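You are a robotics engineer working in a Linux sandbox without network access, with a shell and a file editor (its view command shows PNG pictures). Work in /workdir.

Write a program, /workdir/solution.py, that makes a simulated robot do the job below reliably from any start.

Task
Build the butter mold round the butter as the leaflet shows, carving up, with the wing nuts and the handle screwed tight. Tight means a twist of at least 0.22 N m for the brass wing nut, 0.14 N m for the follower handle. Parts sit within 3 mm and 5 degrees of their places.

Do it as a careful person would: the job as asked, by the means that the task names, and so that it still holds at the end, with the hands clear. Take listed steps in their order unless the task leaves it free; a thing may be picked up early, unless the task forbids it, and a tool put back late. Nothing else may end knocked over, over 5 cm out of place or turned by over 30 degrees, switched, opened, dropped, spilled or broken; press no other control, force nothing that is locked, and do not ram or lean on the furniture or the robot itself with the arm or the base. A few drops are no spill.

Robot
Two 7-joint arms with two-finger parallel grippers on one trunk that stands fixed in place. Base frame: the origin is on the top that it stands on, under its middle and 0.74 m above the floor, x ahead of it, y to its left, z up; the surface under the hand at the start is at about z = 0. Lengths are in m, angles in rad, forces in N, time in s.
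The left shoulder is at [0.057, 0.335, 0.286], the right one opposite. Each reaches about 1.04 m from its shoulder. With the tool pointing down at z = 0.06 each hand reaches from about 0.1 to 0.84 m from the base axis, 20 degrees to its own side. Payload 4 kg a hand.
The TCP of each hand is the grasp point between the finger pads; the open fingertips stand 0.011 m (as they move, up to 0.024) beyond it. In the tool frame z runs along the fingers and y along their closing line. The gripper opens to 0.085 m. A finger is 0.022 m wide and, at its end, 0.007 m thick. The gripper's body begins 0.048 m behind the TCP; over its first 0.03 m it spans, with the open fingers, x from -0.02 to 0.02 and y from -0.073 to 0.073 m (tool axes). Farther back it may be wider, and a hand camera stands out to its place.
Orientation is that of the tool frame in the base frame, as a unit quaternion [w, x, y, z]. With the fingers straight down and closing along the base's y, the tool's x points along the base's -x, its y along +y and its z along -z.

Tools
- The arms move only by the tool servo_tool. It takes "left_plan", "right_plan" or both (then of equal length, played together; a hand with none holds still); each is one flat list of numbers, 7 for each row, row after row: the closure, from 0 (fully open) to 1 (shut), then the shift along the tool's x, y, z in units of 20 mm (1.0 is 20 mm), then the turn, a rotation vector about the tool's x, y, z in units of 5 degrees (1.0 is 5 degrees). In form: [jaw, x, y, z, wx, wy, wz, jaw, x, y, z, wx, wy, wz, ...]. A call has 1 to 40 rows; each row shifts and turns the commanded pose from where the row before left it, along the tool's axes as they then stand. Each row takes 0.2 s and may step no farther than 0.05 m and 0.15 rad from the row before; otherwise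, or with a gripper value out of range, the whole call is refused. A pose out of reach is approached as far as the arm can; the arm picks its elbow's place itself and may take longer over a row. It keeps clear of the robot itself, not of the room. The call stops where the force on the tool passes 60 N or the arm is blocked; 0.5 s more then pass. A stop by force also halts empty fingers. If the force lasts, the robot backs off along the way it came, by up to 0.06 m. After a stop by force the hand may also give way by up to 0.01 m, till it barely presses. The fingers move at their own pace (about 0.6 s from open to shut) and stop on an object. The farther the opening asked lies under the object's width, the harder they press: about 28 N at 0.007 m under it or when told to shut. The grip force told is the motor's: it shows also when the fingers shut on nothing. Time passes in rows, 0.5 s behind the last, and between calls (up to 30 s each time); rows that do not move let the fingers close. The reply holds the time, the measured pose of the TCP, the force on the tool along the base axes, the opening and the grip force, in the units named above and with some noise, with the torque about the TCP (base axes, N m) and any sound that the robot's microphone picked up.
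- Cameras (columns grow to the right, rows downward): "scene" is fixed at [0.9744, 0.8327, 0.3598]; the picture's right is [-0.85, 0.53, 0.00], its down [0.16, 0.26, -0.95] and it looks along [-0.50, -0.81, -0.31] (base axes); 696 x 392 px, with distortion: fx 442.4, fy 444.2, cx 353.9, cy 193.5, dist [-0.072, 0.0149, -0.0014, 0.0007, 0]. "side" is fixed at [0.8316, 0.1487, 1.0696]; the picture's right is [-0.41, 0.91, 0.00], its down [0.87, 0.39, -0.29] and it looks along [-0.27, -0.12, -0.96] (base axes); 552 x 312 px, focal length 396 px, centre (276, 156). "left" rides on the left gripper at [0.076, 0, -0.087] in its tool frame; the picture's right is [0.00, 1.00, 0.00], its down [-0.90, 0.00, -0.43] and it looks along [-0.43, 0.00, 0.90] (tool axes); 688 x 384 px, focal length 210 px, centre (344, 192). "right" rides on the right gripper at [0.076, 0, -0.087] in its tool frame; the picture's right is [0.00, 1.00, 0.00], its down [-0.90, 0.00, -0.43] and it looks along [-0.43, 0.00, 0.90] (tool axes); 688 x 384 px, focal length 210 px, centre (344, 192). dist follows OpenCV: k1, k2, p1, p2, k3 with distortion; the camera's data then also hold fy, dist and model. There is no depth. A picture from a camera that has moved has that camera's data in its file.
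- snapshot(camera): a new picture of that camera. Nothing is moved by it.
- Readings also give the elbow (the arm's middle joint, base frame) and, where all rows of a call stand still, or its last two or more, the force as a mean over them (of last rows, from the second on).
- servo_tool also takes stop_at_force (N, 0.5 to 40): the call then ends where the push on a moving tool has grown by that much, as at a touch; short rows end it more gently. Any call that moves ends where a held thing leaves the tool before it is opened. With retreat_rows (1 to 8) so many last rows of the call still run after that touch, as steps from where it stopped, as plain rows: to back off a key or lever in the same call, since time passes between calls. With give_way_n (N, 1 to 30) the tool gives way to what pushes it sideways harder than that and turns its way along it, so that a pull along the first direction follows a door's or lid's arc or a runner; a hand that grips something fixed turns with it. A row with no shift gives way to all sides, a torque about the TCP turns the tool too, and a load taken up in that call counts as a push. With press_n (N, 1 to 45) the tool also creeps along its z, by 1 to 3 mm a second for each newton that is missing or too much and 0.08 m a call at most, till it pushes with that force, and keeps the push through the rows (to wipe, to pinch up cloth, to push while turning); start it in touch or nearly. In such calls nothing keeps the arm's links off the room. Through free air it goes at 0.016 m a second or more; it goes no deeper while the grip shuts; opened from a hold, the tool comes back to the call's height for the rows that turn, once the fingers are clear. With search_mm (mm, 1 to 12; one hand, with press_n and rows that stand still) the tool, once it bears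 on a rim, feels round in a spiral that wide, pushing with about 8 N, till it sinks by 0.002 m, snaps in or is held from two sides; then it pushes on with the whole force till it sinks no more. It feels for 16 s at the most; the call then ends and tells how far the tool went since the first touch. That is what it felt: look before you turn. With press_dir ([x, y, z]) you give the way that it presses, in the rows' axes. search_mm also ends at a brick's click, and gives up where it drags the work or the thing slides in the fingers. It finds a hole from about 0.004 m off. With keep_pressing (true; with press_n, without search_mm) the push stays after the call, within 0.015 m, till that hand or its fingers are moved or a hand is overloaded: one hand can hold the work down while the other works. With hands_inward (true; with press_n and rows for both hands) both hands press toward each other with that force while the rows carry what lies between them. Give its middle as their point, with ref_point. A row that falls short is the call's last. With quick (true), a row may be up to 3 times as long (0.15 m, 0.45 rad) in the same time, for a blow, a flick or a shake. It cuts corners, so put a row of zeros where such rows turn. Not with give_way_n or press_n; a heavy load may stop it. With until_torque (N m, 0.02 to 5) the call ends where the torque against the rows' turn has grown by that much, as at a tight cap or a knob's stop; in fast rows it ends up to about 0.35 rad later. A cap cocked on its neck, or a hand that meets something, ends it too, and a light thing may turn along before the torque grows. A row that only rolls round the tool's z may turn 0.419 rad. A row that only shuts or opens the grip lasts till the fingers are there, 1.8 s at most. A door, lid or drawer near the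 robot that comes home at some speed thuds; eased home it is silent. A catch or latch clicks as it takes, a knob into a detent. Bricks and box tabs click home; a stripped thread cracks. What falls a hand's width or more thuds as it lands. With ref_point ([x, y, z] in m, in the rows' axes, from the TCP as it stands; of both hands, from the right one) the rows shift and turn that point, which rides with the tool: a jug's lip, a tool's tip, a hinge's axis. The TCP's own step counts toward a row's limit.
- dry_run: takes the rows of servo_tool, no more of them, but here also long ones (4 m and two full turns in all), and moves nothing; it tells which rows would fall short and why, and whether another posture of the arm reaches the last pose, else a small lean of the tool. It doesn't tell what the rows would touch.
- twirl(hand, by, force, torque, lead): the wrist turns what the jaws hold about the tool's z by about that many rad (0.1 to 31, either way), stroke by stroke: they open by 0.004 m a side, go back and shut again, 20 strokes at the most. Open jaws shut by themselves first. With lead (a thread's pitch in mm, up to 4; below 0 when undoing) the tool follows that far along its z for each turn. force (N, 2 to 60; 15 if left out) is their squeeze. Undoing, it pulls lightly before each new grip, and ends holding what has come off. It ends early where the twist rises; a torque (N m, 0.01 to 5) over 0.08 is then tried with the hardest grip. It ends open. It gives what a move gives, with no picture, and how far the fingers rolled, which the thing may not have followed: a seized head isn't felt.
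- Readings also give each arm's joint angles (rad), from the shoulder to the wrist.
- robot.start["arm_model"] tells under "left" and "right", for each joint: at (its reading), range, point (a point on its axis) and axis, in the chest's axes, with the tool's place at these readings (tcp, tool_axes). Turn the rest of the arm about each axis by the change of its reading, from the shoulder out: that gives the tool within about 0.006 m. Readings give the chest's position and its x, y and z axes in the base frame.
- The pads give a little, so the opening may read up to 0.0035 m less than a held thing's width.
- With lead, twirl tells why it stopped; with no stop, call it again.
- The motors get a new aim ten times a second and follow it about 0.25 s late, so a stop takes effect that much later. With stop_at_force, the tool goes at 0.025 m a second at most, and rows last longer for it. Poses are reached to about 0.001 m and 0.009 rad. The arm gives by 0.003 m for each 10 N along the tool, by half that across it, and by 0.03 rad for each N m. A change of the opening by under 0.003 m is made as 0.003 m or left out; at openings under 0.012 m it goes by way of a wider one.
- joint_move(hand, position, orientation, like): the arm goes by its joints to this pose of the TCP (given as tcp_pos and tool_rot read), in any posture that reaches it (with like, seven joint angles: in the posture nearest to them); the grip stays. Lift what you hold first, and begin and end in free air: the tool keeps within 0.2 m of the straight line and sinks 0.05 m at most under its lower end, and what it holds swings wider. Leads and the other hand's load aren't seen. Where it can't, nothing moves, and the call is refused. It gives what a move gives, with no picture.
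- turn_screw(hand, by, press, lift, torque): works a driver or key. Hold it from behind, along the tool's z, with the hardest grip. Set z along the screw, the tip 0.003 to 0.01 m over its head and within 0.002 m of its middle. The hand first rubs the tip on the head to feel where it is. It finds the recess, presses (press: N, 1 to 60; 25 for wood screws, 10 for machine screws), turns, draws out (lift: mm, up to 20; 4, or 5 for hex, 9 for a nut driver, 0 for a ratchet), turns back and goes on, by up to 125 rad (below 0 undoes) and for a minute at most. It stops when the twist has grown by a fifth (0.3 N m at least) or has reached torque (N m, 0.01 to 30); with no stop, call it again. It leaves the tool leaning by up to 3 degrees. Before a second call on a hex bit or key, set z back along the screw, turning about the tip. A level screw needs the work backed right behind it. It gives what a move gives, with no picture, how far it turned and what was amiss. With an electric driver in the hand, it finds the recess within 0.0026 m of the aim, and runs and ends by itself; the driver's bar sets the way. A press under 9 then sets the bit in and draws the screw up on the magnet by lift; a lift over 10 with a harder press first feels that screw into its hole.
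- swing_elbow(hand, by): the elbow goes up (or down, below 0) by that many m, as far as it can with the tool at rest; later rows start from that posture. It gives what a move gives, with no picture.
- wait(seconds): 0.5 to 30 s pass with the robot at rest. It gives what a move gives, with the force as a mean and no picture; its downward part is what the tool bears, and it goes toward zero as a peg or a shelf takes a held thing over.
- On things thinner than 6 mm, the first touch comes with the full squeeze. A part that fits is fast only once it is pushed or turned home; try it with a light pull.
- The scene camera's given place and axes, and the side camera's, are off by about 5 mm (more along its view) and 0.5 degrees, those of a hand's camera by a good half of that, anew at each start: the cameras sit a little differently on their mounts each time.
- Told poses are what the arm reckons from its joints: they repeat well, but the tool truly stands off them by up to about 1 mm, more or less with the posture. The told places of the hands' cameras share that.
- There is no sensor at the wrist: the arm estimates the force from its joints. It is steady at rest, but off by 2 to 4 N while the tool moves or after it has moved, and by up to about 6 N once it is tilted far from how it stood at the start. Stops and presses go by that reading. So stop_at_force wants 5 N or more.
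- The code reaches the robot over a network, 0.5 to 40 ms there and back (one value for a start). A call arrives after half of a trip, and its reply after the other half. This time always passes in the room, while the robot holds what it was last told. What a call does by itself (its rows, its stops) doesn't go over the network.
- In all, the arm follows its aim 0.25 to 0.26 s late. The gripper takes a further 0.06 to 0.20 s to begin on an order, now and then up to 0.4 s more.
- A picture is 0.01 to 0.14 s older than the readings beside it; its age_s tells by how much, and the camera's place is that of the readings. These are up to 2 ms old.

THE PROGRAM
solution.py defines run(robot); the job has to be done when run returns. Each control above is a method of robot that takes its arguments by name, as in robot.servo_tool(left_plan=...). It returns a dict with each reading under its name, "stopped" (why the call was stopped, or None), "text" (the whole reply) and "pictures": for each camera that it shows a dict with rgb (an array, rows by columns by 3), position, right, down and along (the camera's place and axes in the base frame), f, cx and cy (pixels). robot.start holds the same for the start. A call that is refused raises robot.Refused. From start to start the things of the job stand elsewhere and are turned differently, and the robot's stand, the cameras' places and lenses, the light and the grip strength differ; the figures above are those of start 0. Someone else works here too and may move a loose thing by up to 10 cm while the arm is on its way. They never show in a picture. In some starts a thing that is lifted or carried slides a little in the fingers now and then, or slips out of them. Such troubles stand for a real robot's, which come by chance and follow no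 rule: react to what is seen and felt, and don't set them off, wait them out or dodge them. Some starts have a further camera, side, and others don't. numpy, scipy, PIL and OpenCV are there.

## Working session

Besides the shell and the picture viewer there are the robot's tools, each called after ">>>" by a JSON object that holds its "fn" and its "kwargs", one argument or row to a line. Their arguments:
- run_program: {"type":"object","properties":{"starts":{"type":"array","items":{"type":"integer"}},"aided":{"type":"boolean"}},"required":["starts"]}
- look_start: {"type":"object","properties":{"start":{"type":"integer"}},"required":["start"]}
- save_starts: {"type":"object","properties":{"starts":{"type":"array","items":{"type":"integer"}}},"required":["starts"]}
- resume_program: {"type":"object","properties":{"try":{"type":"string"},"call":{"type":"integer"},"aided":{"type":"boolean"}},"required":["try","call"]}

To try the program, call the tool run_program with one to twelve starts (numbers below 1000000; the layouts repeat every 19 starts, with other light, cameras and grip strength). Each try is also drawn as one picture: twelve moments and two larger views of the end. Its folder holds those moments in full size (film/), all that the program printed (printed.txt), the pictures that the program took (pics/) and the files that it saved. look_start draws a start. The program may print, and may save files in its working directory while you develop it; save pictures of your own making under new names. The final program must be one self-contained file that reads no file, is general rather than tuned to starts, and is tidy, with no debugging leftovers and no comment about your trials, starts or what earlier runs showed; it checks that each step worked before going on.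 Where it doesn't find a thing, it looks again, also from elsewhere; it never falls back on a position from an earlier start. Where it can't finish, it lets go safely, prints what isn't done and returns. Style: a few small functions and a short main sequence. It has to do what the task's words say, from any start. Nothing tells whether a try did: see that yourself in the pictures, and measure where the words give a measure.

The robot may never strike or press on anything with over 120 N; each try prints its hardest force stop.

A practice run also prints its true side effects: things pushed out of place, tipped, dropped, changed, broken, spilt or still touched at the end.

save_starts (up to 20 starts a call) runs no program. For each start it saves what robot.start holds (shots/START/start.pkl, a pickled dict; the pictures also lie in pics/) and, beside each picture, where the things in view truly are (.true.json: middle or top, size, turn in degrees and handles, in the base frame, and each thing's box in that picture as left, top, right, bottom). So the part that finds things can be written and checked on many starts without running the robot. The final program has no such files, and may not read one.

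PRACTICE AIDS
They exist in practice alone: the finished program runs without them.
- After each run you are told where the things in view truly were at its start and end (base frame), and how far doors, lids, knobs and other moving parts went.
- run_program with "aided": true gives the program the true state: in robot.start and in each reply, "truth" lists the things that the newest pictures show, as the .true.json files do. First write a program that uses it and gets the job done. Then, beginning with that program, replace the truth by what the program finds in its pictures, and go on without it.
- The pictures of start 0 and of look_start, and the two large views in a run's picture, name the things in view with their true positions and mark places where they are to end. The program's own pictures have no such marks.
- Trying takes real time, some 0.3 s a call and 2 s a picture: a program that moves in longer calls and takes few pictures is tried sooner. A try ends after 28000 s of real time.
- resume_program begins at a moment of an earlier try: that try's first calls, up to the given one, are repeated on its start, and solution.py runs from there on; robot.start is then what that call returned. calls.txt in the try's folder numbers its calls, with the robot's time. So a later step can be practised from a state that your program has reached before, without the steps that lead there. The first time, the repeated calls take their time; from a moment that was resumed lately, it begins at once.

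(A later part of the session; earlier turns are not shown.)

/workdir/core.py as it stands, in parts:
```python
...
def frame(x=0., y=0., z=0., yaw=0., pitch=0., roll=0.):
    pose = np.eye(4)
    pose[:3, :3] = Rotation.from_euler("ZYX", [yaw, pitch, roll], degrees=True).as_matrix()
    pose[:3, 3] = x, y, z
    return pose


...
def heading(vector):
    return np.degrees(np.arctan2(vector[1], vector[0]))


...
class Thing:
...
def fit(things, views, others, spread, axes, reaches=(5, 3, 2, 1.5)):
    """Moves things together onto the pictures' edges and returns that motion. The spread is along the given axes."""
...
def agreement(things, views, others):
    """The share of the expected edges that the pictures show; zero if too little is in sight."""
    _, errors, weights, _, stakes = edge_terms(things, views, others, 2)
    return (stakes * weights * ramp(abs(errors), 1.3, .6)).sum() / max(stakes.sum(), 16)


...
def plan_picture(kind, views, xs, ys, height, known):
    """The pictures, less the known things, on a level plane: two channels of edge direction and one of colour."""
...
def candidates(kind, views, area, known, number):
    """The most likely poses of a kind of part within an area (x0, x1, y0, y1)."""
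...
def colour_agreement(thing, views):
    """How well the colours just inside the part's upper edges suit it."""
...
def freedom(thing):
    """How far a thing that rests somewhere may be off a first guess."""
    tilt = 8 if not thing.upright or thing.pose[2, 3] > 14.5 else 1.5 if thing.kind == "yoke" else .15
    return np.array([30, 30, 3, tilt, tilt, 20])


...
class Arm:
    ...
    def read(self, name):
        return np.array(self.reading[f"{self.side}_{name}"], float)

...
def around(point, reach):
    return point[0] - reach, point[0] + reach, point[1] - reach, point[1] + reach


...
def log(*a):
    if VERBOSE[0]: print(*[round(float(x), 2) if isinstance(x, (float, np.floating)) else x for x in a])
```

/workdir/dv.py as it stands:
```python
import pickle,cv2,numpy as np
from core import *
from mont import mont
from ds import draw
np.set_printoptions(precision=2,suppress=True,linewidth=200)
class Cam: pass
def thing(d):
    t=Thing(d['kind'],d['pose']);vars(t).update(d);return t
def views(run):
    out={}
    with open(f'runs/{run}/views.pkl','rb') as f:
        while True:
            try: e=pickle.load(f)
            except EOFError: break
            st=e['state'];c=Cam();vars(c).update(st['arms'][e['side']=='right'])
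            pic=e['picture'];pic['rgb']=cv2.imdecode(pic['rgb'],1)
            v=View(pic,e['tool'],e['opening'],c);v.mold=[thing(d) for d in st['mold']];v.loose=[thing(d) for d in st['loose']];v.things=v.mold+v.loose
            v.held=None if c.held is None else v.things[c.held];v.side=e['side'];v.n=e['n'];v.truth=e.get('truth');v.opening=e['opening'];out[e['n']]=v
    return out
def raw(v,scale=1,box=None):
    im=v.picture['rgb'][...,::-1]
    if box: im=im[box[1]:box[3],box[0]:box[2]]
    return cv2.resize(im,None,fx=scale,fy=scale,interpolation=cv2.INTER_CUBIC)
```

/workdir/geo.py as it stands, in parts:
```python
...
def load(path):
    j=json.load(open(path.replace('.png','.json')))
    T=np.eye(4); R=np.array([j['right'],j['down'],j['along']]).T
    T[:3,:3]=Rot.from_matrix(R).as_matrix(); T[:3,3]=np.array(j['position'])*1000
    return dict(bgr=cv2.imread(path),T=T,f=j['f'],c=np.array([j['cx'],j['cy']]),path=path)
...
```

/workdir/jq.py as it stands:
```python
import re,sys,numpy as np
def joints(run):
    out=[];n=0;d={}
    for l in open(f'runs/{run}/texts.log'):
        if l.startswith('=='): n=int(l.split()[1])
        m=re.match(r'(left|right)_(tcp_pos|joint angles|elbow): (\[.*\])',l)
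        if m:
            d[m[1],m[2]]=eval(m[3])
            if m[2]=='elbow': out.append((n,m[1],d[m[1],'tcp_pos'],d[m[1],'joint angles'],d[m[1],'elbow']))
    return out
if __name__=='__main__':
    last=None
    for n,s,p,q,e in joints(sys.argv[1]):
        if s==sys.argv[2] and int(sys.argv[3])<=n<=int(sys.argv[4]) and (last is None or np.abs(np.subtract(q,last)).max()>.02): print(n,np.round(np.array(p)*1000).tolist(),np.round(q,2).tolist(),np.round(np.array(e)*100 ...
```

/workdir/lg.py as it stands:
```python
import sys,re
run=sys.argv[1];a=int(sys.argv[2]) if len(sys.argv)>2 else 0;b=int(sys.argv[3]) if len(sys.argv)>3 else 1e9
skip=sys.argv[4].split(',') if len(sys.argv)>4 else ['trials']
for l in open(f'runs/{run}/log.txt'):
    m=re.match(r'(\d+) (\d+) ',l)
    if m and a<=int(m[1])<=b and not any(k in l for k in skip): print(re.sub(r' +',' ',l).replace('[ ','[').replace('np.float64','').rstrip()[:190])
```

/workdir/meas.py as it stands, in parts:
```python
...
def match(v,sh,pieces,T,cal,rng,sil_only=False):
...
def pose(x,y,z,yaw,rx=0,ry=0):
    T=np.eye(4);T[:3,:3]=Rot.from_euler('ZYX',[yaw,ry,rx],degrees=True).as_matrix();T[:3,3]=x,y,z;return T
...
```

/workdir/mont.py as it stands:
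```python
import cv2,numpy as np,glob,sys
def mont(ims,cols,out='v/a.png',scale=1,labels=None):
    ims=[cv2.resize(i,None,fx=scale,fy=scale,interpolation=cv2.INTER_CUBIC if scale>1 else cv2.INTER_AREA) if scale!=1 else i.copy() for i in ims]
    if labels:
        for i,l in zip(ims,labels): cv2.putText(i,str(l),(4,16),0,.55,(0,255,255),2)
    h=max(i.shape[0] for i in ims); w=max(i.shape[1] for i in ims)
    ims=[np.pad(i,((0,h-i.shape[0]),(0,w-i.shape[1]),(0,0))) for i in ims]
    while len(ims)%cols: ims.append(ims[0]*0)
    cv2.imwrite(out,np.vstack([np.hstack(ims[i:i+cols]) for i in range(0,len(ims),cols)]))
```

```bash
cd /workdir && python - <<'E'
import pickle,glob,numpy as np
for f in sorted(glob.glob('shots/*/start.pkl'),key=lambda f:int(f.split('/')[1])):
    s=pickle.load(open(f,'rb'))
    print(f.split('/')[1],*[(np.round(np.array(s[k+'_tcp_pos'])*1000).astype(int).tolist(),np.round(s[k+'_joint angles'][:3],1).tolist()) for k in('left','right')])
print([j['range'] for j in s['arm_model']['left']['joints']] if 'joints' in s['arm_model']['left'] else s['arm_model']['left'])
E
head -c 600 runs/031_start125/calls.txt; python jq.py 031_start132 left 380 730 | awk '{print}' | tail -75 | cut -c1-120 | awk 'NR%2==0'
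```

```text
0 ([474, 267, 296], [-0.5, 0.5, -1.0]) ([499, -216, 292], [-0.4, 0.6, -1.1])
1 ([422, 182, 302], [-0.1, 0.3, -0.7]) ([428, -169, 321], [-0.2, 0.3, -0.8])
2 ([367, 82, 354], [0.4, 0.2, -0.3]) ([423, -182, 330], [-0.2, 0.3, -0.8])
3 ([433, 154, 339], [-0.0, 0.3, -0.6]) ([487, -240, 304], [-0.4, 0.5, -1.0])
4 ([451, 90, 308], [0.3, 0.4, -0.4]) ([456, -295, 320], [-0.8, 0.6, -1.5])
5 ([362, 102, 346], [0.3, 0.2, -0.4]) ([408, -210, 353], [-0.4, 0.2, -0.9])
6 ([412, 204, 311], [-0.6, 0.5, -1.4]) ([481, -254, 254], [-0.5, 0.5, -1.0])
7 ([520, 158, 248], [-0.1, 0.6, -0.7]) ([379, -260, 345], [2.1, -0.5, 1.3])
8 ([430, 162, 318], [-0.1, 0.3, -0.7]) ([428, -166, 332], [-0.2, 0.3, -0.8])
9 ([412, 204, 318], [-0.6, 0.5, -1.4]) ([430, -165, 338], [-0.1, 0.3, -0.8])
10 ([432, 158, 349], [0.1, 0.3, -0.4]) ([412, -205, 334], [-0.4, 0.3, -0.9])
11 ([540, 63, 349], [0.4, 0.6, -0.3]) ([466, -281, 301], [-0.7, 0.6, -1.4])
12 ([439, 137, 330], [0.2, 0.3, -0.4]) ([497, -219, 292], [-0.4, 0.6, -1.1])
13 ([432, 158, 278], [-0.0, 0.3, -0.6]) ([424, -177, 326], [-0.2, 0.3, -0.8])
14 ([494, 226, 301], [-0.5, 0.6, -1.2]) ([435, -148, 309], [-0.0, 0.3, -0.7])
15 ([459, 292, 326], [-0.7, 0.5, -1.2]) ([429, -167, 291], [-0.2, 0.3, -0.8])
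16 ([426, 172, 276], [0.0, 0.3, -0.5]) ([435, -149, 310], [-0.0, 0.3, -0.7])
17 ([449, 99, 253], [0.2, 0.4, -0.5]) ([408, -212, 300], [-0.3, 0.2, -0.8])
18 ([482, 250, 264], [-0.3, 0.4, -0.8]) ([429, -165, 259], [-0.1, 0.4, -0.7])
{'at': [-0.33877, 0.42935, -0.76376, 1.58458, 0.30857, 1.25192, 2.66547], 'range': [[-3.05433, 3.05433], [-2.19911, 2.19911], [-3.05433, 3.05433], [0.03491, 2.53073], [-3.05433, 3.05433], [-2.04204, 2.04204], [-3.05433, 3.05433]], 'point': [[0.06, 0.33, -0.1283], [0.0582, 0.3351, 0.0], [0.1387, 0.3702, 0.1913], [0.2191, 0.3936, 0.3844], [0.3927, 0.2971, 0.321], [0.482, 0.2507, 0.2878], [0.482, 0.2506, 0.1204]], 'axis': [[0.0, 0.0, -1.0], [-0.3324, 0.9431, 0.0], [0.3927, 0.1384, 0.9092], [0.3531, 0.8902, -0.288], [0.8437, -0.436, -0.3131], [0.4592, 0.8883, 0.0004], [0.0006, 0.0002, -1.0]], 'slides': [False, False, False, False, False, False, False], 'tcp': [0.4821, 0.2506, -0.0217], 'tool_axes': [[-1.0, 0.001, -0.0006], [0.001, 1.0, 0.0002], [0.0006, 0.0002, -1.0]]}
1 4.8 s servo_tool
2 10.7 s servo_tool
3 11.8 s wait
4 11.8 s snapshot
5 13.5 s servo_tool
6 14.6 s wait
7 14.6 s snapshot
8 16.9 s servo_tool
9 18.0 s wait
10 18.0 s snapshot
11 19.8 s servo_tool
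12 20.8 s wait
13 20.8 s snapshot
14 23.8 s servo_tool
15 25.9 s servo_tool
16 27.0 s wait
17 27.0 s snapshot
18 28.8 s servo_tool
19 29.8 s wait
20 29.8 s snapshot
21 32.3 s servo_tool
22 33.4 s wait
23 33.4 s snapshot
24 35.3 s servo_tool
25 36.3 s wait
26 36.4 s snapshot
27 47.2 s servo_tool
28 50.8 s servo_tool
537 [540.0, 181.0, 200.0] [2.74, -0.71, 1.98, 1.69, 0.84, 1.12, -0.98] [313.0, 422.0, 609.0]
541 [560.0, 341.0, 50.0] [2.18, -1.43, 1.65, 1.62, 1.07, 1.23, 1.0] [309.0, 663.0, 350.0]
544 [560.0, 352.0, 88.0] [2.17, -1.38, 1.6, 1.59, 1.01, 1.29, 1.02] [301.0, 664.0, 373.0]
546 [543.0, 354.0, 59.0] [2.12, -1.19, 1.81, 1.9, 1.18, 0.89, 0.23] [273.0, 655.0, 448.0]
552 [559.0, 324.0, 77.0] [2.58, -1.15, 1.85, 1.66, 1.25, 1.43, 0.61] [389.0, 523.0, 464.0]
559 [560.0, 326.0, 68.0] [2.58, -1.16, 1.86, 1.66, 1.27, 1.42, 0.61] [391.0, 524.0, 459.0]
563 [560.0, 341.0, 101.0] [2.42, -1.17, 1.73, 1.64, 1.17, 1.41, 0.72] [357.0, 575.0, 457.0]
565 [560.0, 342.0, 30.0] [2.19, -1.48, 1.66, 1.62, 1.12, 1.23, 0.99] [312.0, 664.0, 332.0]
568 [560.0, 353.0, 117.0] [2.39, -1.14, 1.71, 1.62, 1.14, 1.42, 0.77] [346.0, 580.0, 468.0]
572 [557.0, 330.0, 66.0] [2.55, -0.96, 2.25, 1.57, 0.68, 1.05, -1.42] [353.0, 508.0, 530.0]
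579 [557.0, 332.0, 27.0] [2.57, -1.24, 1.89, 1.69, 1.36, 1.38, 0.54] [400.0, 532.0, 430.0]
583 [540.0, 181.0, 200.0] [2.73, -0.73, 1.94, 1.69, 0.87, 1.14, -1.02] [318.0, 429.0, 604.0]
588 [587.0, 209.0, 210.0] [2.74, -1.09, 1.6, 1.32, 1.1, 1.66, 1.16] [406.0, 463.0, 485.0]
592 [530.0, 350.0, 210.0] [2.18, -0.86, 1.66, 1.74, 0.88, 1.22, -0.08] [250.0, 581.0, 566.0]
598 [380.0, 101.0, 211.0] [2.71, -0.58, 1.67, 2.02, 0.78, 1.02, -0.78] [272.0, 413.0, 640.0]
615 [580.0, 188.0, 85.0] [2.51, -1.28, 1.67, 1.7, 1.2, 1.1, 0.28] [391.0, 559.0, 411.0]
621 [586.0, 168.0, 80.0] [2.83, -1.18, 1.85, 1.46, 1.15, 1.36, -0.1] [433.0, 436.0, 450.0]
625 [587.0, 168.0, 35.0] [2.84, -1.24, 1.9, 1.48, 1.2, 1.29, -0.15] [443.0, 436.0, 426.0]
629 [370.0, 401.0, 210.0] [1.63, -0.68, 1.31, 2.22, 0.83, 1.09, -0.71] [85.0, 588.0, 617.0]
635 [521.0, 150.0, 210.0] [2.77, -0.74, 1.86, 1.69, 0.9, 1.2, -1.12] [326.0, 418.0, 600.0]
641 [480.0, 451.0, 251.0] [2.04, -0.98, 1.41, 1.64, 0.97, 1.67, 0.08] [227.0, 634.0, 524.0]
658 [591.0, 164.0, 63.0] [2.85, -1.19, 1.98, 1.33, 0.93, 1.3, -1.49] [436.0, 428.0, 449.0]
665 [590.0, 170.0, 30.0] [2.99, -1.02, 2.38, 1.47, 0.79, 0.98, -3.04] [414.0, 367.0, 511.0]
668 [540.0, 180.0, 200.0] [2.69, -0.87, 1.74, 1.68, 1.04, 1.3, -1.14] [352.0, 456.0, 562.0]
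672 [508.0, 348.0, 49.0] [2.51, -0.87, 2.27, 1.86, 0.88, 0.85, -2.52] [325.0, 506.0, 561.0]
675 [508.0, 349.0, 90.0] [2.46, -0.8, 2.2, 1.83, 0.8, 0.94, -2.46] [303.0, 506.0, 581.0]
677 [494.0, 364.0, 70.0] [2.0, -1.34, 1.57, 2.06, 1.35, 1.12, 0.04] [240.0, 696.0, 390.0]
683 [511.0, 345.0, 74.0] [2.4, -1.09, 1.94, 1.66, 0.92, 1.26, -1.13] [342.0, 570.0, 487.0]
690 [513.0, 345.0, 68.0] [2.4, -1.09, 1.95, 1.66, 0.92, 1.25, -1.14] [344.0, 569.0, 484.0]
694 [586.0, 210.0, 92.0] [2.72, -1.32, 1.6, 1.49, 1.32, 1.57, 1.03] [435.0, 486.0, 396.0]
696 [586.0, 210.0, 25.0] [2.61, -1.83, 1.38, 0.83, 0.86, 1.76, 1.72] [417.0, 528.0, 184.0]
699 [597.0, 230.0, 102.0] [2.69, -1.29, 1.61, 1.46, 1.29, 1.56, 1.1] [427.0, 497.0, 407.0]
703 [576.0, 194.0, 70.0] [2.79, -1.1, 2.07, 1.42, 0.84, 1.22, -1.48] [415.0, 444.0, 482.0]
710 [580.0, 202.0, 39.0] [2.74, -1.25, 1.85, 1.54, 1.23, 1.31, -0.25] [432.0, 471.0, 423.0]
713 [515.0, 44.0, 186.0] [3.06, -1.13, 1.6, 1.39, 1.13, 1.62, -2.46] [437.0, 350.0, 472.0]
718 [581.0, 202.0, 39.0] [2.73, -1.44, 1.59, 1.54, 1.44, 1.56, -0.32] [447.0, 485.0, 346.0]
722 [581.0, 202.0, 158.0] [2.74, -1.26, 1.47, 1.43, 1.28, 1.71, -0.26] [433.0, 474.0, 418.0]
```

>>> {"fn": "save_starts", "kwargs": {
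  "starts": [125,200,201,202,203,204,205,206,207,208,209,210]
}}

```text
shots/125: start.pkl, pics/000_scene.true.json, pics/000_right.true.json, pics/000_left.true.json, pics/000_side.true.json
shots/200: start.pkl, pics/000_scene.true.json, pics/000_right.true.json, pics/000_left.true.json, pics/000_side.true.json
shots/201: start.pkl, pics/000_scene.true.json, pics/000_right.true.json, pics/000_left.true.json, pics/000_side.true.json
shots/202: start.pkl, pics/000_scene.true.json, pics/000_right.true.json, pics/000_left.true.json, pics/000_side.true.json
shots/203: start.pkl, pics/000_scene.true.json, pics/000_right.true.json, pics/000_left.true.json, pics/000_side.true.json
shots/204: start.pkl, pics/000_scene.true.json, pics/000_right.true.json, pics/000_left.true.json, pics/000_side.true.json
shots/205: start.pkl, pics/000_scene.true.json, pics/000_right.true.json, pics/000_left.true.json, pics/000_side.true.json
shots/206: start.pkl, pics/000_scene.true.json, pics/000_right.true.json, pics/000_left.true.json, pics/000_side.true.json
shots/207: start.pkl, pics/000_scene.true.json, pics/000_right.true.json, pics/000_left.true.json, pics/000_side.true.json
shots/208: start.pkl, pics/000_scene.true.json, pics/000_right.true.json, pics/000_left.true.json, pics/000_side.true.json
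shots/209: start.pkl, pics/000_scene.true.json, pics/000_right.true.json, pics/000_left.true.json, pics/000_side.true.json
shots/210: start.pkl, pics/000_scene.true.json, pics/000_right.true.json, pics/000_left.true.json, pics/000_side.true.json
```

```bash
cd /workdir && python - <<'E'
import pickle,glob,numpy as np
for f in sorted(glob.glob('shots/*/start.pkl'),key=lambda f:int(f.split('/')[1]))[19:]:
    s=pickle.load(open(f,'rb'))
    print(f.split('/')[1],*[(np.round(np.array(s[k+'_tcp_pos'])*1000).astype(int).tolist(),np.round(s[k+'_joint angles'][:3],1).tolist()) for k in('left','right')])
from jq import *
J=[j for j in joints('031_start132') if j[1]=='left'];i=[k for k,j in enumerate(J) if j[3][1]<0][0]
for j in J[i-4:i+3]: print(j)
E
python lg.py 031_start132 280 730 trials,best,"   at",found,mold | cut -c1-175
```

```text
125 ([361, 108, 350], [0.4, 0.2, -0.3]) ([375, -267, 336], [2.1, -0.6, 1.3])
200 ([442, 128, 276], [-0.0, 0.4, -0.7]) ([460, -289, 261], [-0.6, 0.4, -1.0])
201 ([535, 95, 265], [0.2, 0.6, -0.5]) ([470, -274, 271], [-0.7, 0.7, -1.4])
202 ([431, 160, 354], [0.0, 0.3, -0.6]) ([500, -212, 254], [-0.3, 0.5, -0.9])
203 ([433, 156, 309], [-0.1, 0.3, -0.7]) ([441, -131, 336], [0.0, 0.4, -0.7])
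204 ([450, 305, 278], [-0.4, 0.3, -0.6]) ([447, -106, 247], [0.2, 0.4, -0.5])
205 ([414, 199, 335], [-0.1, 0.2, -0.5]) ([432, -158, 354], [-0.1, 0.3, -0.8])
206 ([432, 158, 263], [-0.0, 0.4, -0.7]) ([414, -199, 346], [-0.5, 0.4, -1.3])
207 ([433, 155, 251], [-0.1, 0.4, -0.7]) ([455, -298, 267], [-0.6, 0.4, -1.0])
208 ([407, 213, 326], [-0.1, 0.2, -0.5]) ([421, -186, 326], [-0.4, 0.3, -1.0])
209 ([501, 210, 263], [-0.3, 0.5, -0.9]) ([436, -145, 307], [0.0, 0.3, -0.6])
210 ([438, 141, 282], [0.1, 0.4, -0.6]) ([423, -180, 327], [-0.3, 0.3, -1.0])
(416, 'left', [0.3453, 0.0589, 0.1506], [1.616, 0.773, 1.398, 1.95, -0.838, 1.185, 0.019], [0.0571, 0.0319, 0.5831])
(417, 'left', [0.3451, 0.0588, 0.1504], [1.614, 0.771, 1.396, 1.95, -0.836, 1.185, 0.019], [0.0571, 0.0319, 0.5831])
(418, 'left', [0.3446, 0.0588, 0.2068], [1.676, 0.696, 1.494, 1.862, -0.728, 1.299, -0.044], [0.043, 0.0561, 0.6051])
(419, 'left', [0.3447, 0.0592, 0.2063], [1.672, 0.698, 1.492, 1.862, -0.728, 1.3, -0.044], [0.043, 0.055, 0.6041])
(421, 'left', [0.3545, 0.4198, 0.0686], [1.911, -0.562, 2.468, 2.431, -0.04, 0.19, 1.442], [0.1498, 0.532, 0.644])
(422, 'left', [0.3542, 0.4189, 0.0687], [1.918, -0.56, 2.471, 2.433, -0.042, 0.188, 1.438], [0.1508, 0.5308, 0.645])
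(424, 'left', [0.3728, 0.397, 0.0767], [2.421, -0.525, 2.683, 2.166, 0.213, 0.604, -1.038], [0.228, 0.4549, 0.6511])
287 493 pick yoke [594.97 448.59 2.78 -0.55 1.04 76.8 ] [-0.21 -0.41 0.06 -0.19 -0.74 -0.14] 0.88
289 496 pick gap 0.42 [-0.59 0.34 -0.41 -0.03 -0.25 0.04]
290 497 width 17.9 27.7
294 505 held [-0.65 0.02 -0.09 0. -0.21 0.02] 0.86 17.9
298 513 lowered 0.57 2.7 [-0.6 0.1 5.4]
302 516 sits yoke [0.33 0.47 -0.01 -0. -0. -0.55] 0.87
302 516 STEP 9
311 535 pick wing nut [580.16 195.39 3.82 0.01 0. 90.04] [0.55 -0.23 -0.01 0. -0. 0.6 ] 0.8
313 539 pick gap -0.11 [-0.52 0.27 0.11 -0.23 0.09 -0.05]
314 540 width 4.0 37.4
318 548 held [-0. 0. -0. 0. 0. 0.] 0.01 4.0
321 553 lowered 5.35 2.15 [-0.2 -0.3 0.9]
420 705 sits wing nut [0.38 -0.17 0. -0. 0. 0.18] 0.6
420 705 STEP 10
429 722 pick wing nut [380.42 405.8 7.5 88.89 -0.43 -32.4 ] [1.08 -1.01 2.85 -4.88 -1.43 -26.96] 0.81
431 727 pick gap 8.94 [-0.36 -0.52 -8.94 0.38 -0.15 -0.28]
431 727 SETBACK the fingers met something at the wing nut
442 749 pick wing nut [381.47 407.25 12.56 95.19 -0.73 -32.78] [-0.36 0.73 0.57 4.19 2.38 -0.57] 0.82
444 754 pick gap -1.92 [0.07 -0.52 1.92 -0. 0. 0.14]
446 756 width 34.8 22.0
450 762 set down at 0.0 [560. 340. 11.75 41.77 100.84 100.84] [574.85 354.85 26.61 -135. 0. 0. ] (array([366.63, 346.87, 571.01]), (91.03254327189099), (41.57522327369143), (-
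453 769 down gap 0.89 [2.69 -0.92 2.52 1.61 0.68 0.84 -1.24] [0.36 0.46 0.54]
465 787 pick wing nut [559.57 341.12 11.94 23.79 102.16 87.29] [-0.22 -0.11 0.19 -0.26 0.08 0.07] 0.68
467 791 pick gap -1.26 [0.47 0.23 1.19 0.11 -0.14 0.17]
469 793 width 34.8 22.9
471 796 SETBACK the left arm stopped in row 10 (left hand): the held thing left the tool; the commanded pose is now the measured one
508 874 pick wing nut [550.26 245.59 15.33 101.49 67.33 41.14] [-0.39 0.1 -0.82 2.67 1.82 1.31] 0.8
510 878 pick gap -4.65 [1.07 0.17 4.54 -0. 0.05 0.21]
512 880 width 35.6 28.5
516 885 set down at 0.0 [540. 340. 10.2 55. 0. 0. ] [540. 340.3 30.04 90. 25. -0. ] (array([333.23, 525.02, 540.61]), (95.0828179534609), (42.55268136258573), (103.16499691858
519 893 down gap -0.46 [2.15 -1.45 1.69 1.69 1.09 1.17 0.99] [0.3 0.67 0.34]
531 914 pick wing nut [540.12 335.56 15.5 119.57 3.73 2.23] [0.37 -0.22 -0.41 0.15 -0.28 -0.35] 0.89
533 918 pick gap -4.92 [1.52 -0.34 4.73 0.23 -0.14 -0.14]
535 920 width 35.6 28.0
539 926 set down at 0.0 [560. 340. 10.2 55. 0. 0. ] [560. 340.3 30.04 90. 25. -0. ] (array([343.38, 520.85, 532.35]), (90.80263973562549), (44.99491333324519), (102.6587373618
542 934 down gap -0.01 [2.19 -1.46 1.68 1.62 1.1 1.2 1. ] [0.31 0.66 0.34]
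554 955 pick wing nut [560.11 336.74 15.85 122.01 -2.14 -1.12] [0.4 0.16 -0.56 2.87 -0.52 -0.35] 0.78
556 959 pick gap -3.97 [0.68 -0.57 3.91 -0. -0.06 0.08]
558 961 width 35.6 27.9
562 967 set down at 0.0 [560. 340. 10.2 55. 0. 0. ] [560. 340.3 30.04 90. 25. -0. ] (array([343.38, 520.85, 532.35]), (90.80263973562549), (44.99491333324519), (102.6587373618
565 976 down gap -0.42 [2.19 -1.48 1.66 1.62 1.12 1.23 0.99] [0.31 0.66 0.33]
577 997 pick wing nut [556.64 343.86 12.03 90.91 -15.23 14.36] [0.45 -0. 0.07 0.65 -0.77 0.47] 0.87
579 1000 pick gap -1.46 [0.47 -0.11 1.4 0.16 -0.23 0.22]
581 1002 width 34.8 24.1
585 1008 set down at 0.0 [580. 200. 6.46 19.54 -5.24 -29.69] [585.81 210.06 22.54 60. 60. -0. ] (array([442.35, 502.65, 311.26]), (45.04278770042937), (91.42730976253668), (12
586 1014 SETBACK the left arm stopped in row 20 (left hand): the held thing left the tool; the commanded pose is now the measured one
623 1096 pick wing nut [582.42 157.94 16.16 57.93 122.31 71.6 ] [-0.32 -0.17 0.46 -2.48 1.71 0.77] 0.79
625 1100 pick gap -0.43 [0.25 -0.33 0.43 0.1 -0.05 0.14]
626 1101 width 8.8 6.1
626 1101 SETBACK the fingers did not close on the wing nut
663 1180 pick wing nut [585.76 160.47 11.84 34.49 99.71 83.49] [0.09 -0.22 -0.27 1.57 -0.41 4.4 ] 0.78
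665 1184 pick gap -0.61 [-0.64 -0.43 0.61 -0.1 0.05 0.13]
666 1185 width 17.5 23.6
670 1192 set down at 0.0 [500. 340. 11.75 61.52 80.18 80.18] [507.62 348.25 30.82 -75. 0. 0. ] (array([334.67, 343.17, 602.35]), (105.27399693538722), (33.43903235100014), (-1
673 1200 down gap 0.09 [2.52 -0.9 2.31 1.87 0.92 0.81 -2.54] [0.33 0.51 0.55]
685 1220 pick wing nut [502.25 339.55 11.75 37.61 92.39 74.71] [-0.45 -0.33 -0.15 -1.08 0.47 -0.42] 0.82
687 1224 pick gap -0.87 [0.92 0.45 0.72 -0.14 0.18 0.1 ]
689 1226 width 34.8 24.3
693 1231 set down at 0.0 [580. 200. 6.46 19.54 -5.24 -29.69] [585.81 210.06 22.54 60. 60. -0. ] (array([442.35, 502.65, 311.26]), (45.04278770042937), (91.42730976253668), (12
696 1241 down gap 2.75 [2.61 -1.83 1.38 0.83 0.86 1.76 1.72] [0.42 0.53 0.18]
708 1261 pick wing nut [580.64 201.98 3.81 -0. -0.01 134.14] [0.32 -0.03 -0.01 -0. -0. 0.13] 0.73
710 1265 pick gap -0.0 [-0.17 0.3 0. -0.43 0.18 0.04]
711 1266 width 4.0 37.5
713 1272 SETBACK the left arm fell short
718 1281 lowered 0.2 2.2 [-0.5 -1. 4.4]
720 1283 Traceback (most recent call last):
```

```bash
cd /workdir && sed -n '469,471p;581,586p' runs/031_start132/calls.log | cut -c1-140; for r in 117 118; do n=$(grep -m1 SETBACK runs/031_start$r/log.txt | cut -d' ' -f1); echo "-- $r"; sed -n "$((n-2)),${n}p" runs/031_start$r/calls.log | cut -c1-140; python lg.py 031_start$r $((n-6)) $((n+55)) trials,best,found,mold | cut -c1-150|head -8; done; echo; echo -- 116; python lg.py 031_start116 76 150 trials,best,found,mold | cut -c1-150 | head -16
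```

```text
469 servo_tool {'left_plan': 3} p [567.2 348.3  28.8] F [-0.3, -1.8, 1.9] T [0.22, -0.01, -0.04] w 34.8 22.9 q7 -1.077 
470 servo_tool {'left_plan': 2} p [567.4 349.6  68.9] F [-0.7, -0.7, 0.6] T [0.02, -0.08, -0.14] w 34.8 23.0 q7 -1.066 
471 servo_tool {'left_plan': 11} p [542.7 203.5 196.8] F [-0.6, 0.5, 0.1] T [-0.13, -0.05, -0.24] w 27.6 0.0 q7 -0.913 STOP stopped in row 1
581 servo_tool {'left_plan': 3} p [556.5 332.3  28.9] F [-1.9, -0.6, 1.7] T [-0.05, -0.23, -0.02] w 34.8 24.1 q7 0.541 
582 servo_tool {'left_plan': 2} p [557.  332.6  68.8] F [-1.0, -1.0, -0.3] T [0.07, -0.26, -0.3] w 34.8 24.5 q7 0.578 
583 servo_tool {'left_plan': 17} p [540.1 180.7 199.7] F [0.1, 0.2, -0.6] T [0.0, 0.06, -0.06] w 34.8 24.0 q7 -1.016 
584 wait {'seconds': 0.5} 
585 snapshot {'camera': 'left'} 
586 servo_tool {'left_plan': 21} p [586.3 209.6 149.5] F [-0.3, -0.7, -0.1] T [0.02, -0.04, 0.0] w 24.1 0.0 q7 1.107 STOP stopped in row 20 
-- 117
577 servo_tool {'left_plan': 2, 'stop_at_force': 6} p [531.7 224.8  39.5] F [0.5, 0.1, 0.9] T [0.23, 0.06, 0.05] w 68.0 0.0 q7 0.478 
578 servo_tool {'left_plan': 3} p [531.7 224.9  39.7] F [1.6, 0.4, 0.0] T [0.05, 0.36, -0.02] w 56.0 32.0 q7 0.476 
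579 servo_tool {'left_plan': 2} p [532.1 225.3  79.6] F [0.8, -1.3, -0.4] T [0.31, 0.22, -0.03] w 47.2 0.1 q7 0.515 STOP stopped in row 2 (l
575 992 pick follower [532.02 225.12 11.73 -0.03 0.03 89.5 ] [0.32 -0.4 -0.14 0. -0.01 -0.01] 0.79
577 996 pick gap 0.09 [0.33 0.31 -0.09 0.16 0.13 -0.1 ]
578 997 width 56.0 32.0
579 998 SETBACK the left arm stopped in row 2 (left hand): the held thing left the tool; the commanded pose is now the measured one
616 1079 pick follower [532.84 224.83 11.65 -0.07 0.04 87.97] [0. 0.07 -0.23 -0. 0.03 -0.01] 0.82
618 1083 pick gap 0.07 [0.09 0.73 -0.07 0.07 0.33 0.08]
619 1084 width 56.0 32.3
623 1089 held [-0.55 -0.08 0.27 0. 0.21 -0.01] 0.68 56.0
-- 118
218 servo_tool {'right_plan': 2, 'stop_at_force': 6} p [ 486.1 -412.2   79.3] F [0.1, 0.6, 1.8] T [0.08, 0.07, 0.12] w 76.8 0.0 q7 -0.182 
219 servo_tool {'right_plan': 3} p [ 486.1 -412.1   79.3] F [0.2, 0.7, 2.1] T [0.11, 0.09, 0.09] w 64.4 21.3 q7 -0.182 
220 servo_tool {'right_plan': 2} p [ 486.6 -412.4  118.7] F [0.0, -0.2, 0.9] T [0.22, 0.16, -0.08] w 57.6 0.0 q7 -0.133 STOP stopped in row 
216 387 pick end board [486.35 -412.15 3.74 0.03 0.03 93.85] [0.54 -0.38 -0.09 -0.01 0. 0.56] 0.89
218 390 pick gap 0.02 [-0.3 0.03 -0.02 0.12 -0.08 0.07]
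219 392 width 64.4 21.3
220 393 SETBACK the right arm stopped in row 2 (right hand): the held thing left the tool; the commanded pose is now the measured one

-- 116
76 161 sits plate [-0.89 -0.43 -0.02 0. 0.01 -0.09] 0.82
76 161 carving 0.62
76 161 STEP 2
85 180 pick butter [478.5 172.92 -3.19 0.35 -0.27 90.11] [-2.71 -0.33 -3.69 0.03 -0.36 0.14] 0.64
87 184 pick gap -0.08 [-0.43 0.05 0.09 0.13 0.31 -0.05]
90 188 pinch 49.2 0.6
93 192 pinch 48.5 0.7
96 196 pinch 47.3 0.0
96 196 width 47.3 0.0
96 196 SETBACK the fingers did not close on the butter
132 274 pick butter [585.84 -360.47 3.89 0.04 0.07 86.21] [-0.62 -0.13 -0.22 -0. -0.01 0.19] 0.66
134 277 pick gap 0.23 [-0.34 0.12 -0.23 -0.06 0.02 0.18]
137 281 pinch 50.9 4.6
137 281 width 50.9 4.6
141 286 held [-0.7 -0.51 1.67 0.05 -1.11 0.03] 0.67 50.9
144 292 held [0.3 -0.01 0.06 0. -0.27 0.01] 0.64 50.9
```

```bash
cd /workdir && echo -- 115; python lg.py 031_start115 50 160 trials,best,mold | grep -i "butter\|SETB\|pinch" | cut -c1-150; n=$(grep "SETBACK.*follower" runs/031_start115/log.txt | cut -d' ' -f1); python lg.py 031_start115 $((n-16)) $((n+50)) trials,best,mold | grep -v "nut\|yoke\|handle" | cut -c1-150; echo -- 129;  python lg.py 031_start129 100 215 trials,best | grep -v "found [^s]" | cut -c1-150 | head -40
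```

```text
-- 115
51 85 found butter 0.26 [490.74 174.68 33.81] 91.13 0.03
51 85 found butter 0.25 [558.23 603.27 30.86] 87.96 0.0
51 85 found butter 0.21 [370.53 -383.84 29.86] 90.07 0.02
84 172 found butter 0.37 [478.69 180.02 31.4 ] 89.49 0.04
87 179 pick butter [478.67 179.68 4.07 -0.04 -0.03 89.66] [-0.34 0.04 -0.01 -0. -0. 0.16] 0.21
87 179 SETBACK the butter is not where it was
114 210 found butter 0.69 [568.76 -347.05 29.39] 90.28 0.02
114 210 found butter 0.47 [474.9 178.82 30.22] 89.97 0.03
114 210 found butter 0.25 [379.99 -384.56 39.55] 90.29 0.02
120 251 found butter 0.74 [568.15 -347.14 28.93] 89.98 0.06
123 258 pick butter [568. -346.02 2.52 -0.21 0.18 90.1 ] [1.13 0.13 -1.58 -0.07 0.22 0.12] 0.98
128 265 pinch 50.7 5.3
143 285 sits butter [-1.47 0.11 -0.05 0. 0.01 0.32] 0.94
612 1057 STEP 11
619 1075 found follower 0.25 [565.6 -456.53 16.5 ] -0.01 0.02
622 1079 pick follower [565.58 -456.3 3.84 -0.02 0.01 -0.06] [-0.02 0.23 0. -0. 0. -0.06] 0.39
624 1082 pick gap -0.52 [0.02 -0.39 0.52 0.13 -0.34 -0.18]
625 1084 width 47.7 0.1
625 1084 SETBACK the fingers did not close on the follower
653 1116 found tray 0.73 [475.04 -339.49 4.5 ] 0.71 0.38
653 1116 found tray 0.55 [485.94 230.47 6.07] -0.41 0.17
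653 1116 found follower 0.54 [479.87 173.6 24.49] 89.72 0.06
653 1116 found follower 0.2 [562.44 -449.85 12.7 ] 1.18 0.0
660 1159 found follower 0.94 [479.76 174.07 23.84] 88.98 0.05
663 1166 pick follower [480.16 174.13 11.68 -0.05 0.07 88.73] [0.08 -0.41 -0.21 0. 0.03 -0.25] 0.88
665 1169 pick gap 0.24 [-0.32 0.38 -0.24 0.02 0.08 -0.14]
666 1171 width 56.1 39.3
670 1177 held [-0.01 0.24 0. -0. -0.24 0.07] 0.78 56.1
673 1182 held [-0. 0.1 0.08 -0. -0.14 0.03] 0.8 56.1
-- 129
100 216 held [-0.19 -0.17 1.21 -0. -0.2 -0.01] 0.77 50.7
100 216 mold [-1.29 -0.23 0.3 0. -0. 0.24] 0.89
103 223 held [0.03 0.01 0.41 0. 0.22 -0.01] 0.83 50.7
103 223 mold [-0.41 0.35 0.02 -0. 0. -0.08] 0.94
107 228 lowered -3.39 0.08 [-1.1 0.1 -1.8]
111 231 mold [0.16 -0.26 0. 0. 0. -0.04] 0.9
111 231 sits butter [-0.39 0.2 -0.05 -0. 0.01 -0.19] 0.87
111 231 STEP 3
117 242 found side board 0.8 [429.92 -250.44 45.4 ] 89.96 0.04
120 247 pick side board [429.88 -250.55 3.87 -0.02 -0.06 90.04] [-0.12 0.08 0.01 -0.01 -0.01 0.08] 0.87
122 251 pick gap -0.17 [-0.1 0.1 0.17 0.05 0.13 0.04]
123 252 width 12.0 21.0
127 257 held [-0.1 0.1 5.65 -0.2 0.16 0.06] 0.72 12.0
127 257 mold [0.16 -0.35 -0.01 0. -0. 0.07] 0.89
130 264 held [0.05 -0.12 -0.07 -0. 0.15 -0.05] 0.84 12.0
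130 264 mold [-0.12 0.51 -0.01 0. -0. -0.05] 0.91
132 267 lowered 2.78 -0.22 [-1. 0. -0.3]
137 275 pressed -0.12 0
142 280 mold [0.09 -0.47 -0.11 -0. 0. 0.05] 0.88
142 280 sits side board [-0.52 0.35 -0.01 -0. -0.01 0.12] 0.87
142 280 STEP 4
148 291 found side board 0.82 [374.82 -250.48 46.2 ] 89.97 0.03
151 299 pick side board [374.97 -249.92 3.86 0.01 0.03 89.98] [0.57 -0.17 0.02 0.01 0.01 0.01] 0.87
153 303 pick gap -0.66 [0.2 0.13 0.66 0.19 -0.01 -0.02]
154 304 width 12.0 18.7
158 311 held [-0.06 0.09 4.55 -0.13 0.29 -0.11] 0.71 12.0
158 311 mold [0. 0.33 0.02 -0. 0. -0.05] 0.86
162 319 slipped over the seat
169 333 pressed 13.38 0
172 337 SETBACK the side board is not in its seat
204 380 mold [-0.31 0.08 -0.87 0. -0. 0.06] 0.7
204 380 found side board 0.27 [493.83 -242.76 40.56] 89.96 0.17
210 419 found side board 0.37 [495.33 -247.2 46.26] 89.98 0.03
213 427 pick side board [493.06 -248.49 3.85 -0.04 -0.02 90.17] [-1.28 2.29 0. -0.01 -0. 0.19] 0.26
213 427 SETBACK the side board is not where it was
```

```bash
cd /workdir && cat > t_o.py <<'E'
from dv import *
import core,sys
ims=[]
for run in ['031_start115','031_start116','031_start141','031_start143']:
    V=views(run);ns=sorted(V);S=[V[n] for n in ns[:8]];later=V[ns[16]]
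    cams={s:[V[n].camera for n in ns[16:] if V[n].side==s][0] for s in ('left','right')}
    for v in S: v.camera=cams[v.side]
    others=[t for t in later.things if t.kind in('base','tray','plate')]
    T=[t for v in S for t in v.truth or [] if t['name']=='butter block'][0];c=np.array(T['centre'])*1000
    tray=[t for t in others if t.kind=='tray' and t.pose[1,3]<0][0]
    print(run,c,cams['right'].table_hue)
    for p in list(candidates('butter',S,around(tray.middle,140),others,5))+list(candidates('butter',S,around(c,8),others,1)):
        th=Thing('butter',p);fit([th],S,others,freedom(th),frame(*th.middle))
        print('  ',p[:3,3],round(heading(p[:,0])),th.pose[:3,3],round(agreement([th],S,others),2),round(colour_agreement(th,S),2))
    xs,ys=np.arange(330,720,1.5),np.arange(-520,-130,1.5)
    P=plan_picture('butter',S,xs,ys,56,others)
    ims.append(np.hstack([np.uint8(np.clip(np.dstack([128+127*P[...,0],128+127*P[...,1],255*P[...,2]]),0,255)).transpose(1,0,2)[::-1,::-1],raw(S[5])[:260,100:480]]))
cv2.imwrite('v/a.png',np.vstack([np.hstack(ims[:2]),np.hstack(ims[2:])]))
E
python t_o.py
```

```text
031_start115 [ 568. -347.   30.] 26.966724
   [ 370.48 -382.07    4.  ] 91 [ 370.55 -383.73    3.88] 0.26 0.51
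   [ 370.48 -368.57    4.  ] 91 [ 370.13 -369.01    3.3 ] 0.24 0.49
   [ 370.48 -326.57    4.  ] 91 [ 370.01 -324.42    3.38] 0.24 0.44
   [ 370.48 -353.57    4.  ] 91 [ 370.26 -354.85    3.53] 0.26 0.53
   [ 370.48 -343.07    4.  ] 91 [ 366.77 -340.4    -0.08] 0.25 0.46
   [ 568.36 -346.64    4.  ] 91 [ 568.52 -348.44    2.35] 0.59 0.73
031_start116 [ 586. -360.   30.] 33.3919
   [ 387.81 -325.59    4.  ] 88 [ 387.13 -324.82    2.25] 0.28 0.35
   [ 389.31 -289.59    4.  ] 85 [ 388.3  -289.43    7.72] 0.34 0.26
   [ 386.31 -351.09    4.  ] 91 [ 383.74 -351.29    0.68] 0.22 0.43
   [ 386.31 -366.09    4.  ] 91 [ 385.71 -365.92    5.74] 0.22 0.43
   [ 387.81 -309.09    4.  ] 85 [ 385.76 -304.93    2.24] 0.34 0.3
   [ 586.36 -359.64    4.  ] 85 [ 586.36 -358.84    5.85] 0.52 0.27
031_start141 [ 643. -306.   30.] 27.215769
   [ 579.56 -252.08    4.  ] 85 [ 579.46 -253.14    8.12] 0.34 0.4
   [ 543.56 -238.58    4.  ] 88 [ 543.01 -238.75    6.08] 0.24 0.46
   [ 545.06 -250.58    4.  ] 91 [ 545.87 -248.78    3.84] 0.29 0.38
   [ 435.56 -265.58    4.  ] 88 [ 434.92 -264.96    4.18] 0.34 0.45
   [ 539.06 -345.08    4.  ] 82 [ 539.57 -340.72    7.51] 0.24 0.39
   [ 643.36 -307.14    4.  ] 85 [ 643.28 -306.19    3.96] 0.64 0.63
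031_start143 [ 580. -377.   30.] 26.986412
   [ 381.59 -349.98    4.  ] 91 [ 376.69 -350.32   -2.69] 0.2 0.47
   [ 380.09 -378.48    4.  ] 91 [ 377.54 -380.62    0.7 ] 0.22 0.45
   [ 381.59 -364.98    4.  ] 91 [ 378.97 -372.89    0.12] 0.24 0.49
   [ 380.09 -322.98    4.  ] 91 [ 374.61 -324.94   -5.25] 0.33 0.4
   [ 380.09 -339.48    4.  ] 91 [ 374.43 -350.     -5.05] 0.3 0.47
   [ 578.86 -375.14    4.  ] 88 [ 579.45 -376.74    1.91] 0.74 0.43
```

View /workdir/v/a.png

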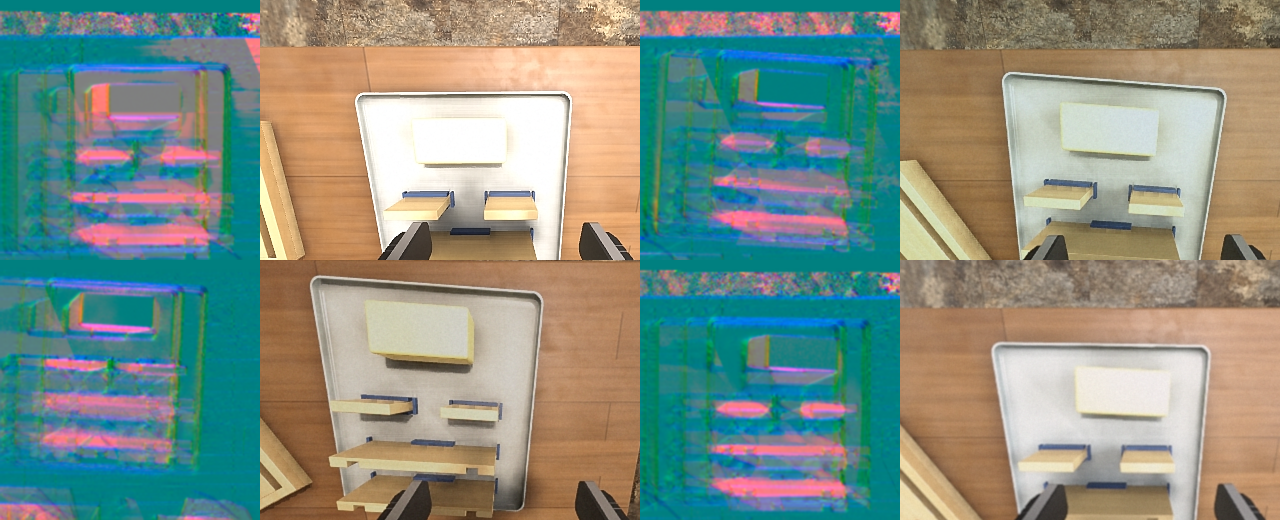

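```bash
cd /workdir && python - <<'E'
import glob,re,collections,numpy as np
C=collections.defaultdict(list);P=collections.defaultdict(list);S=collections.defaultdict(list);H=collections.defaultdict(list)
for r in sorted(glob.glob('runs/02[56]*')+glob.glob('runs/031*')):
    L=open(r+'/log.txt').read().splitlines();last=None
    for l in L:
        m=re.match(r'\d+ \d+ found ([a-z ]+) ([\d.]+) ',l)
        if m: last=(m[1],float(m[2]))
        m=re.match(r'\d+ \d+ pick ([a-z ]+) \[.*\] ([\d.]+)$',l)
        if m and m[1]!='gap':
            P[m[1]].append(float(m[2])); k=m[1]
            if last and last[0]==m[1]: C[m[1]].append(last[1])
        m=re.match(r'\d+ \d+ sits ([a-z ]+) \[.*\] ([\d.]+)$',l)
        if m: S[m[1]].append(float(m[2]))
for n,D in(('confirm',C),('pick',P),('sits',S)):
    print(n)
    for k,v in D.items(): print('  ',k,len(v),sorted(v)[:11],np.median(v))
E
```

```text
confirm
   plate 23 [0.69, 0.85, 0.9, 0.9, 0.9, 0.9, 0.94, 0.95, 0.95, 0.95, 0.95] 0.95
   butter 33 [0.21, 0.37, 0.4, 0.41, 0.41, 0.44, 0.46, 0.47, 0.49, 0.5, 0.54] 0.73
   side board 47 [0.29, 0.37, 0.37, 0.38, 0.74, 0.76, 0.77, 0.77, 0.78, 0.8, 0.8] 0.82
   end board 45 [0.42, 0.5, 0.52, 0.56, 0.59, 0.63, 0.65, 0.65, 0.66, 0.67, 0.67] 0.7
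   yoke 44 [0.75, 0.79, 0.8, 0.8, 0.81, 0.81, 0.83, 0.84, 0.85, 0.85, 0.86] 0.91
   wing nut 72 [0.41, 0.46, 0.48, 0.49, 0.52, 0.54, 0.56, 0.58, 0.58, 0.58, 0.58] 0.76
   follower 21 [0.25, 0.42, 0.43, 0.44, 0.44, 0.44, 0.89, 0.9, 0.91, 0.92, 0.92] 0.92
   handle 36 [0.72, 0.77, 0.78, 0.79, 0.8, 0.81, 0.82, 0.83, 0.83, 0.85, 0.85] 0.885
pick
   plate 23 [0.9, 0.92, 0.96, 0.96, 0.97, 0.98, 0.98, 0.99, 0.99, 0.99, 0.99] 0.99
   butter 33 [0.08, 0.21, 0.22, 0.27, 0.39, 0.51, 0.52, 0.53, 0.55, 0.64, 0.64] 0.92
   side board 47 [0.24, 0.26, 0.26, 0.32, 0.64, 0.76, 0.78, 0.81, 0.82, 0.82, 0.82] 0.87
   end board 45 [0.11, 0.21, 0.22, 0.62, 0.64, 0.65, 0.67, 0.71, 0.72, 0.72, 0.72] 0.78
   yoke 44 [0.8, 0.81, 0.81, 0.81, 0.83, 0.84, 0.85, 0.87, 0.88, 0.88, 0.88] 0.94
   wing nut 72 [0.25, 0.5, 0.51, 0.51, 0.53, 0.57, 0.62, 0.63, 0.63, 0.65, 0.67] 0.79
   follower 21 [0.37, 0.39, 0.42, 0.61, 0.62, 0.63, 0.78, 0.79, 0.79, 0.81, 0.82] 0.82
   handle 36 [0.76, 0.77, 0.82, 0.83, 0.83, 0.84, 0.84, 0.85, 0.86, 0.86, 0.87] 0.89
sits
   plate 23 [0.75, 0.82, 0.83, 0.83, 0.83, 0.86, 0.9, 0.9, 0.91, 0.92, 0.93] 0.93
   butter 26 [0.24, 0.25, 0.4, 0.46, 0.65, 0.8, 0.81, 0.87, 0.88, 0.9, 0.9] 0.92
   side board 69 [0.39, 0.51, 0.6, 0.6, 0.66, 0.68, 0.7, 0.7, 0.7, 0.71, 0.71] 0.82
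   end board 80 [0.59, 0.59, 0.6, 0.63, 0.64, 0.64, 0.66, 0.68, 0.69, 0.7, 0.7] 0.845
   yoke 67 [0.62, 0.63, 0.65, 0.65, 0.68, 0.69, 0.7, 0.7, 0.7, 0.71, 0.72] 0.78
   wing nut 60 [0.53, 0.53, 0.55, 0.56, 0.57, 0.58, 0.6, 0.61, 0.62, 0.62, 0.64] 0.715
   follower 28 [0.67, 0.69, 0.72, 0.74, 0.75, 0.78, 0.79, 0.82, 0.82, 0.83, 0.84] 0.86
   handle 28 [0.69, 0.72, 0.75, 0.76, 0.77, 0.78, 0.79, 0.79, 0.8, 0.81, 0.81] 0.83
```

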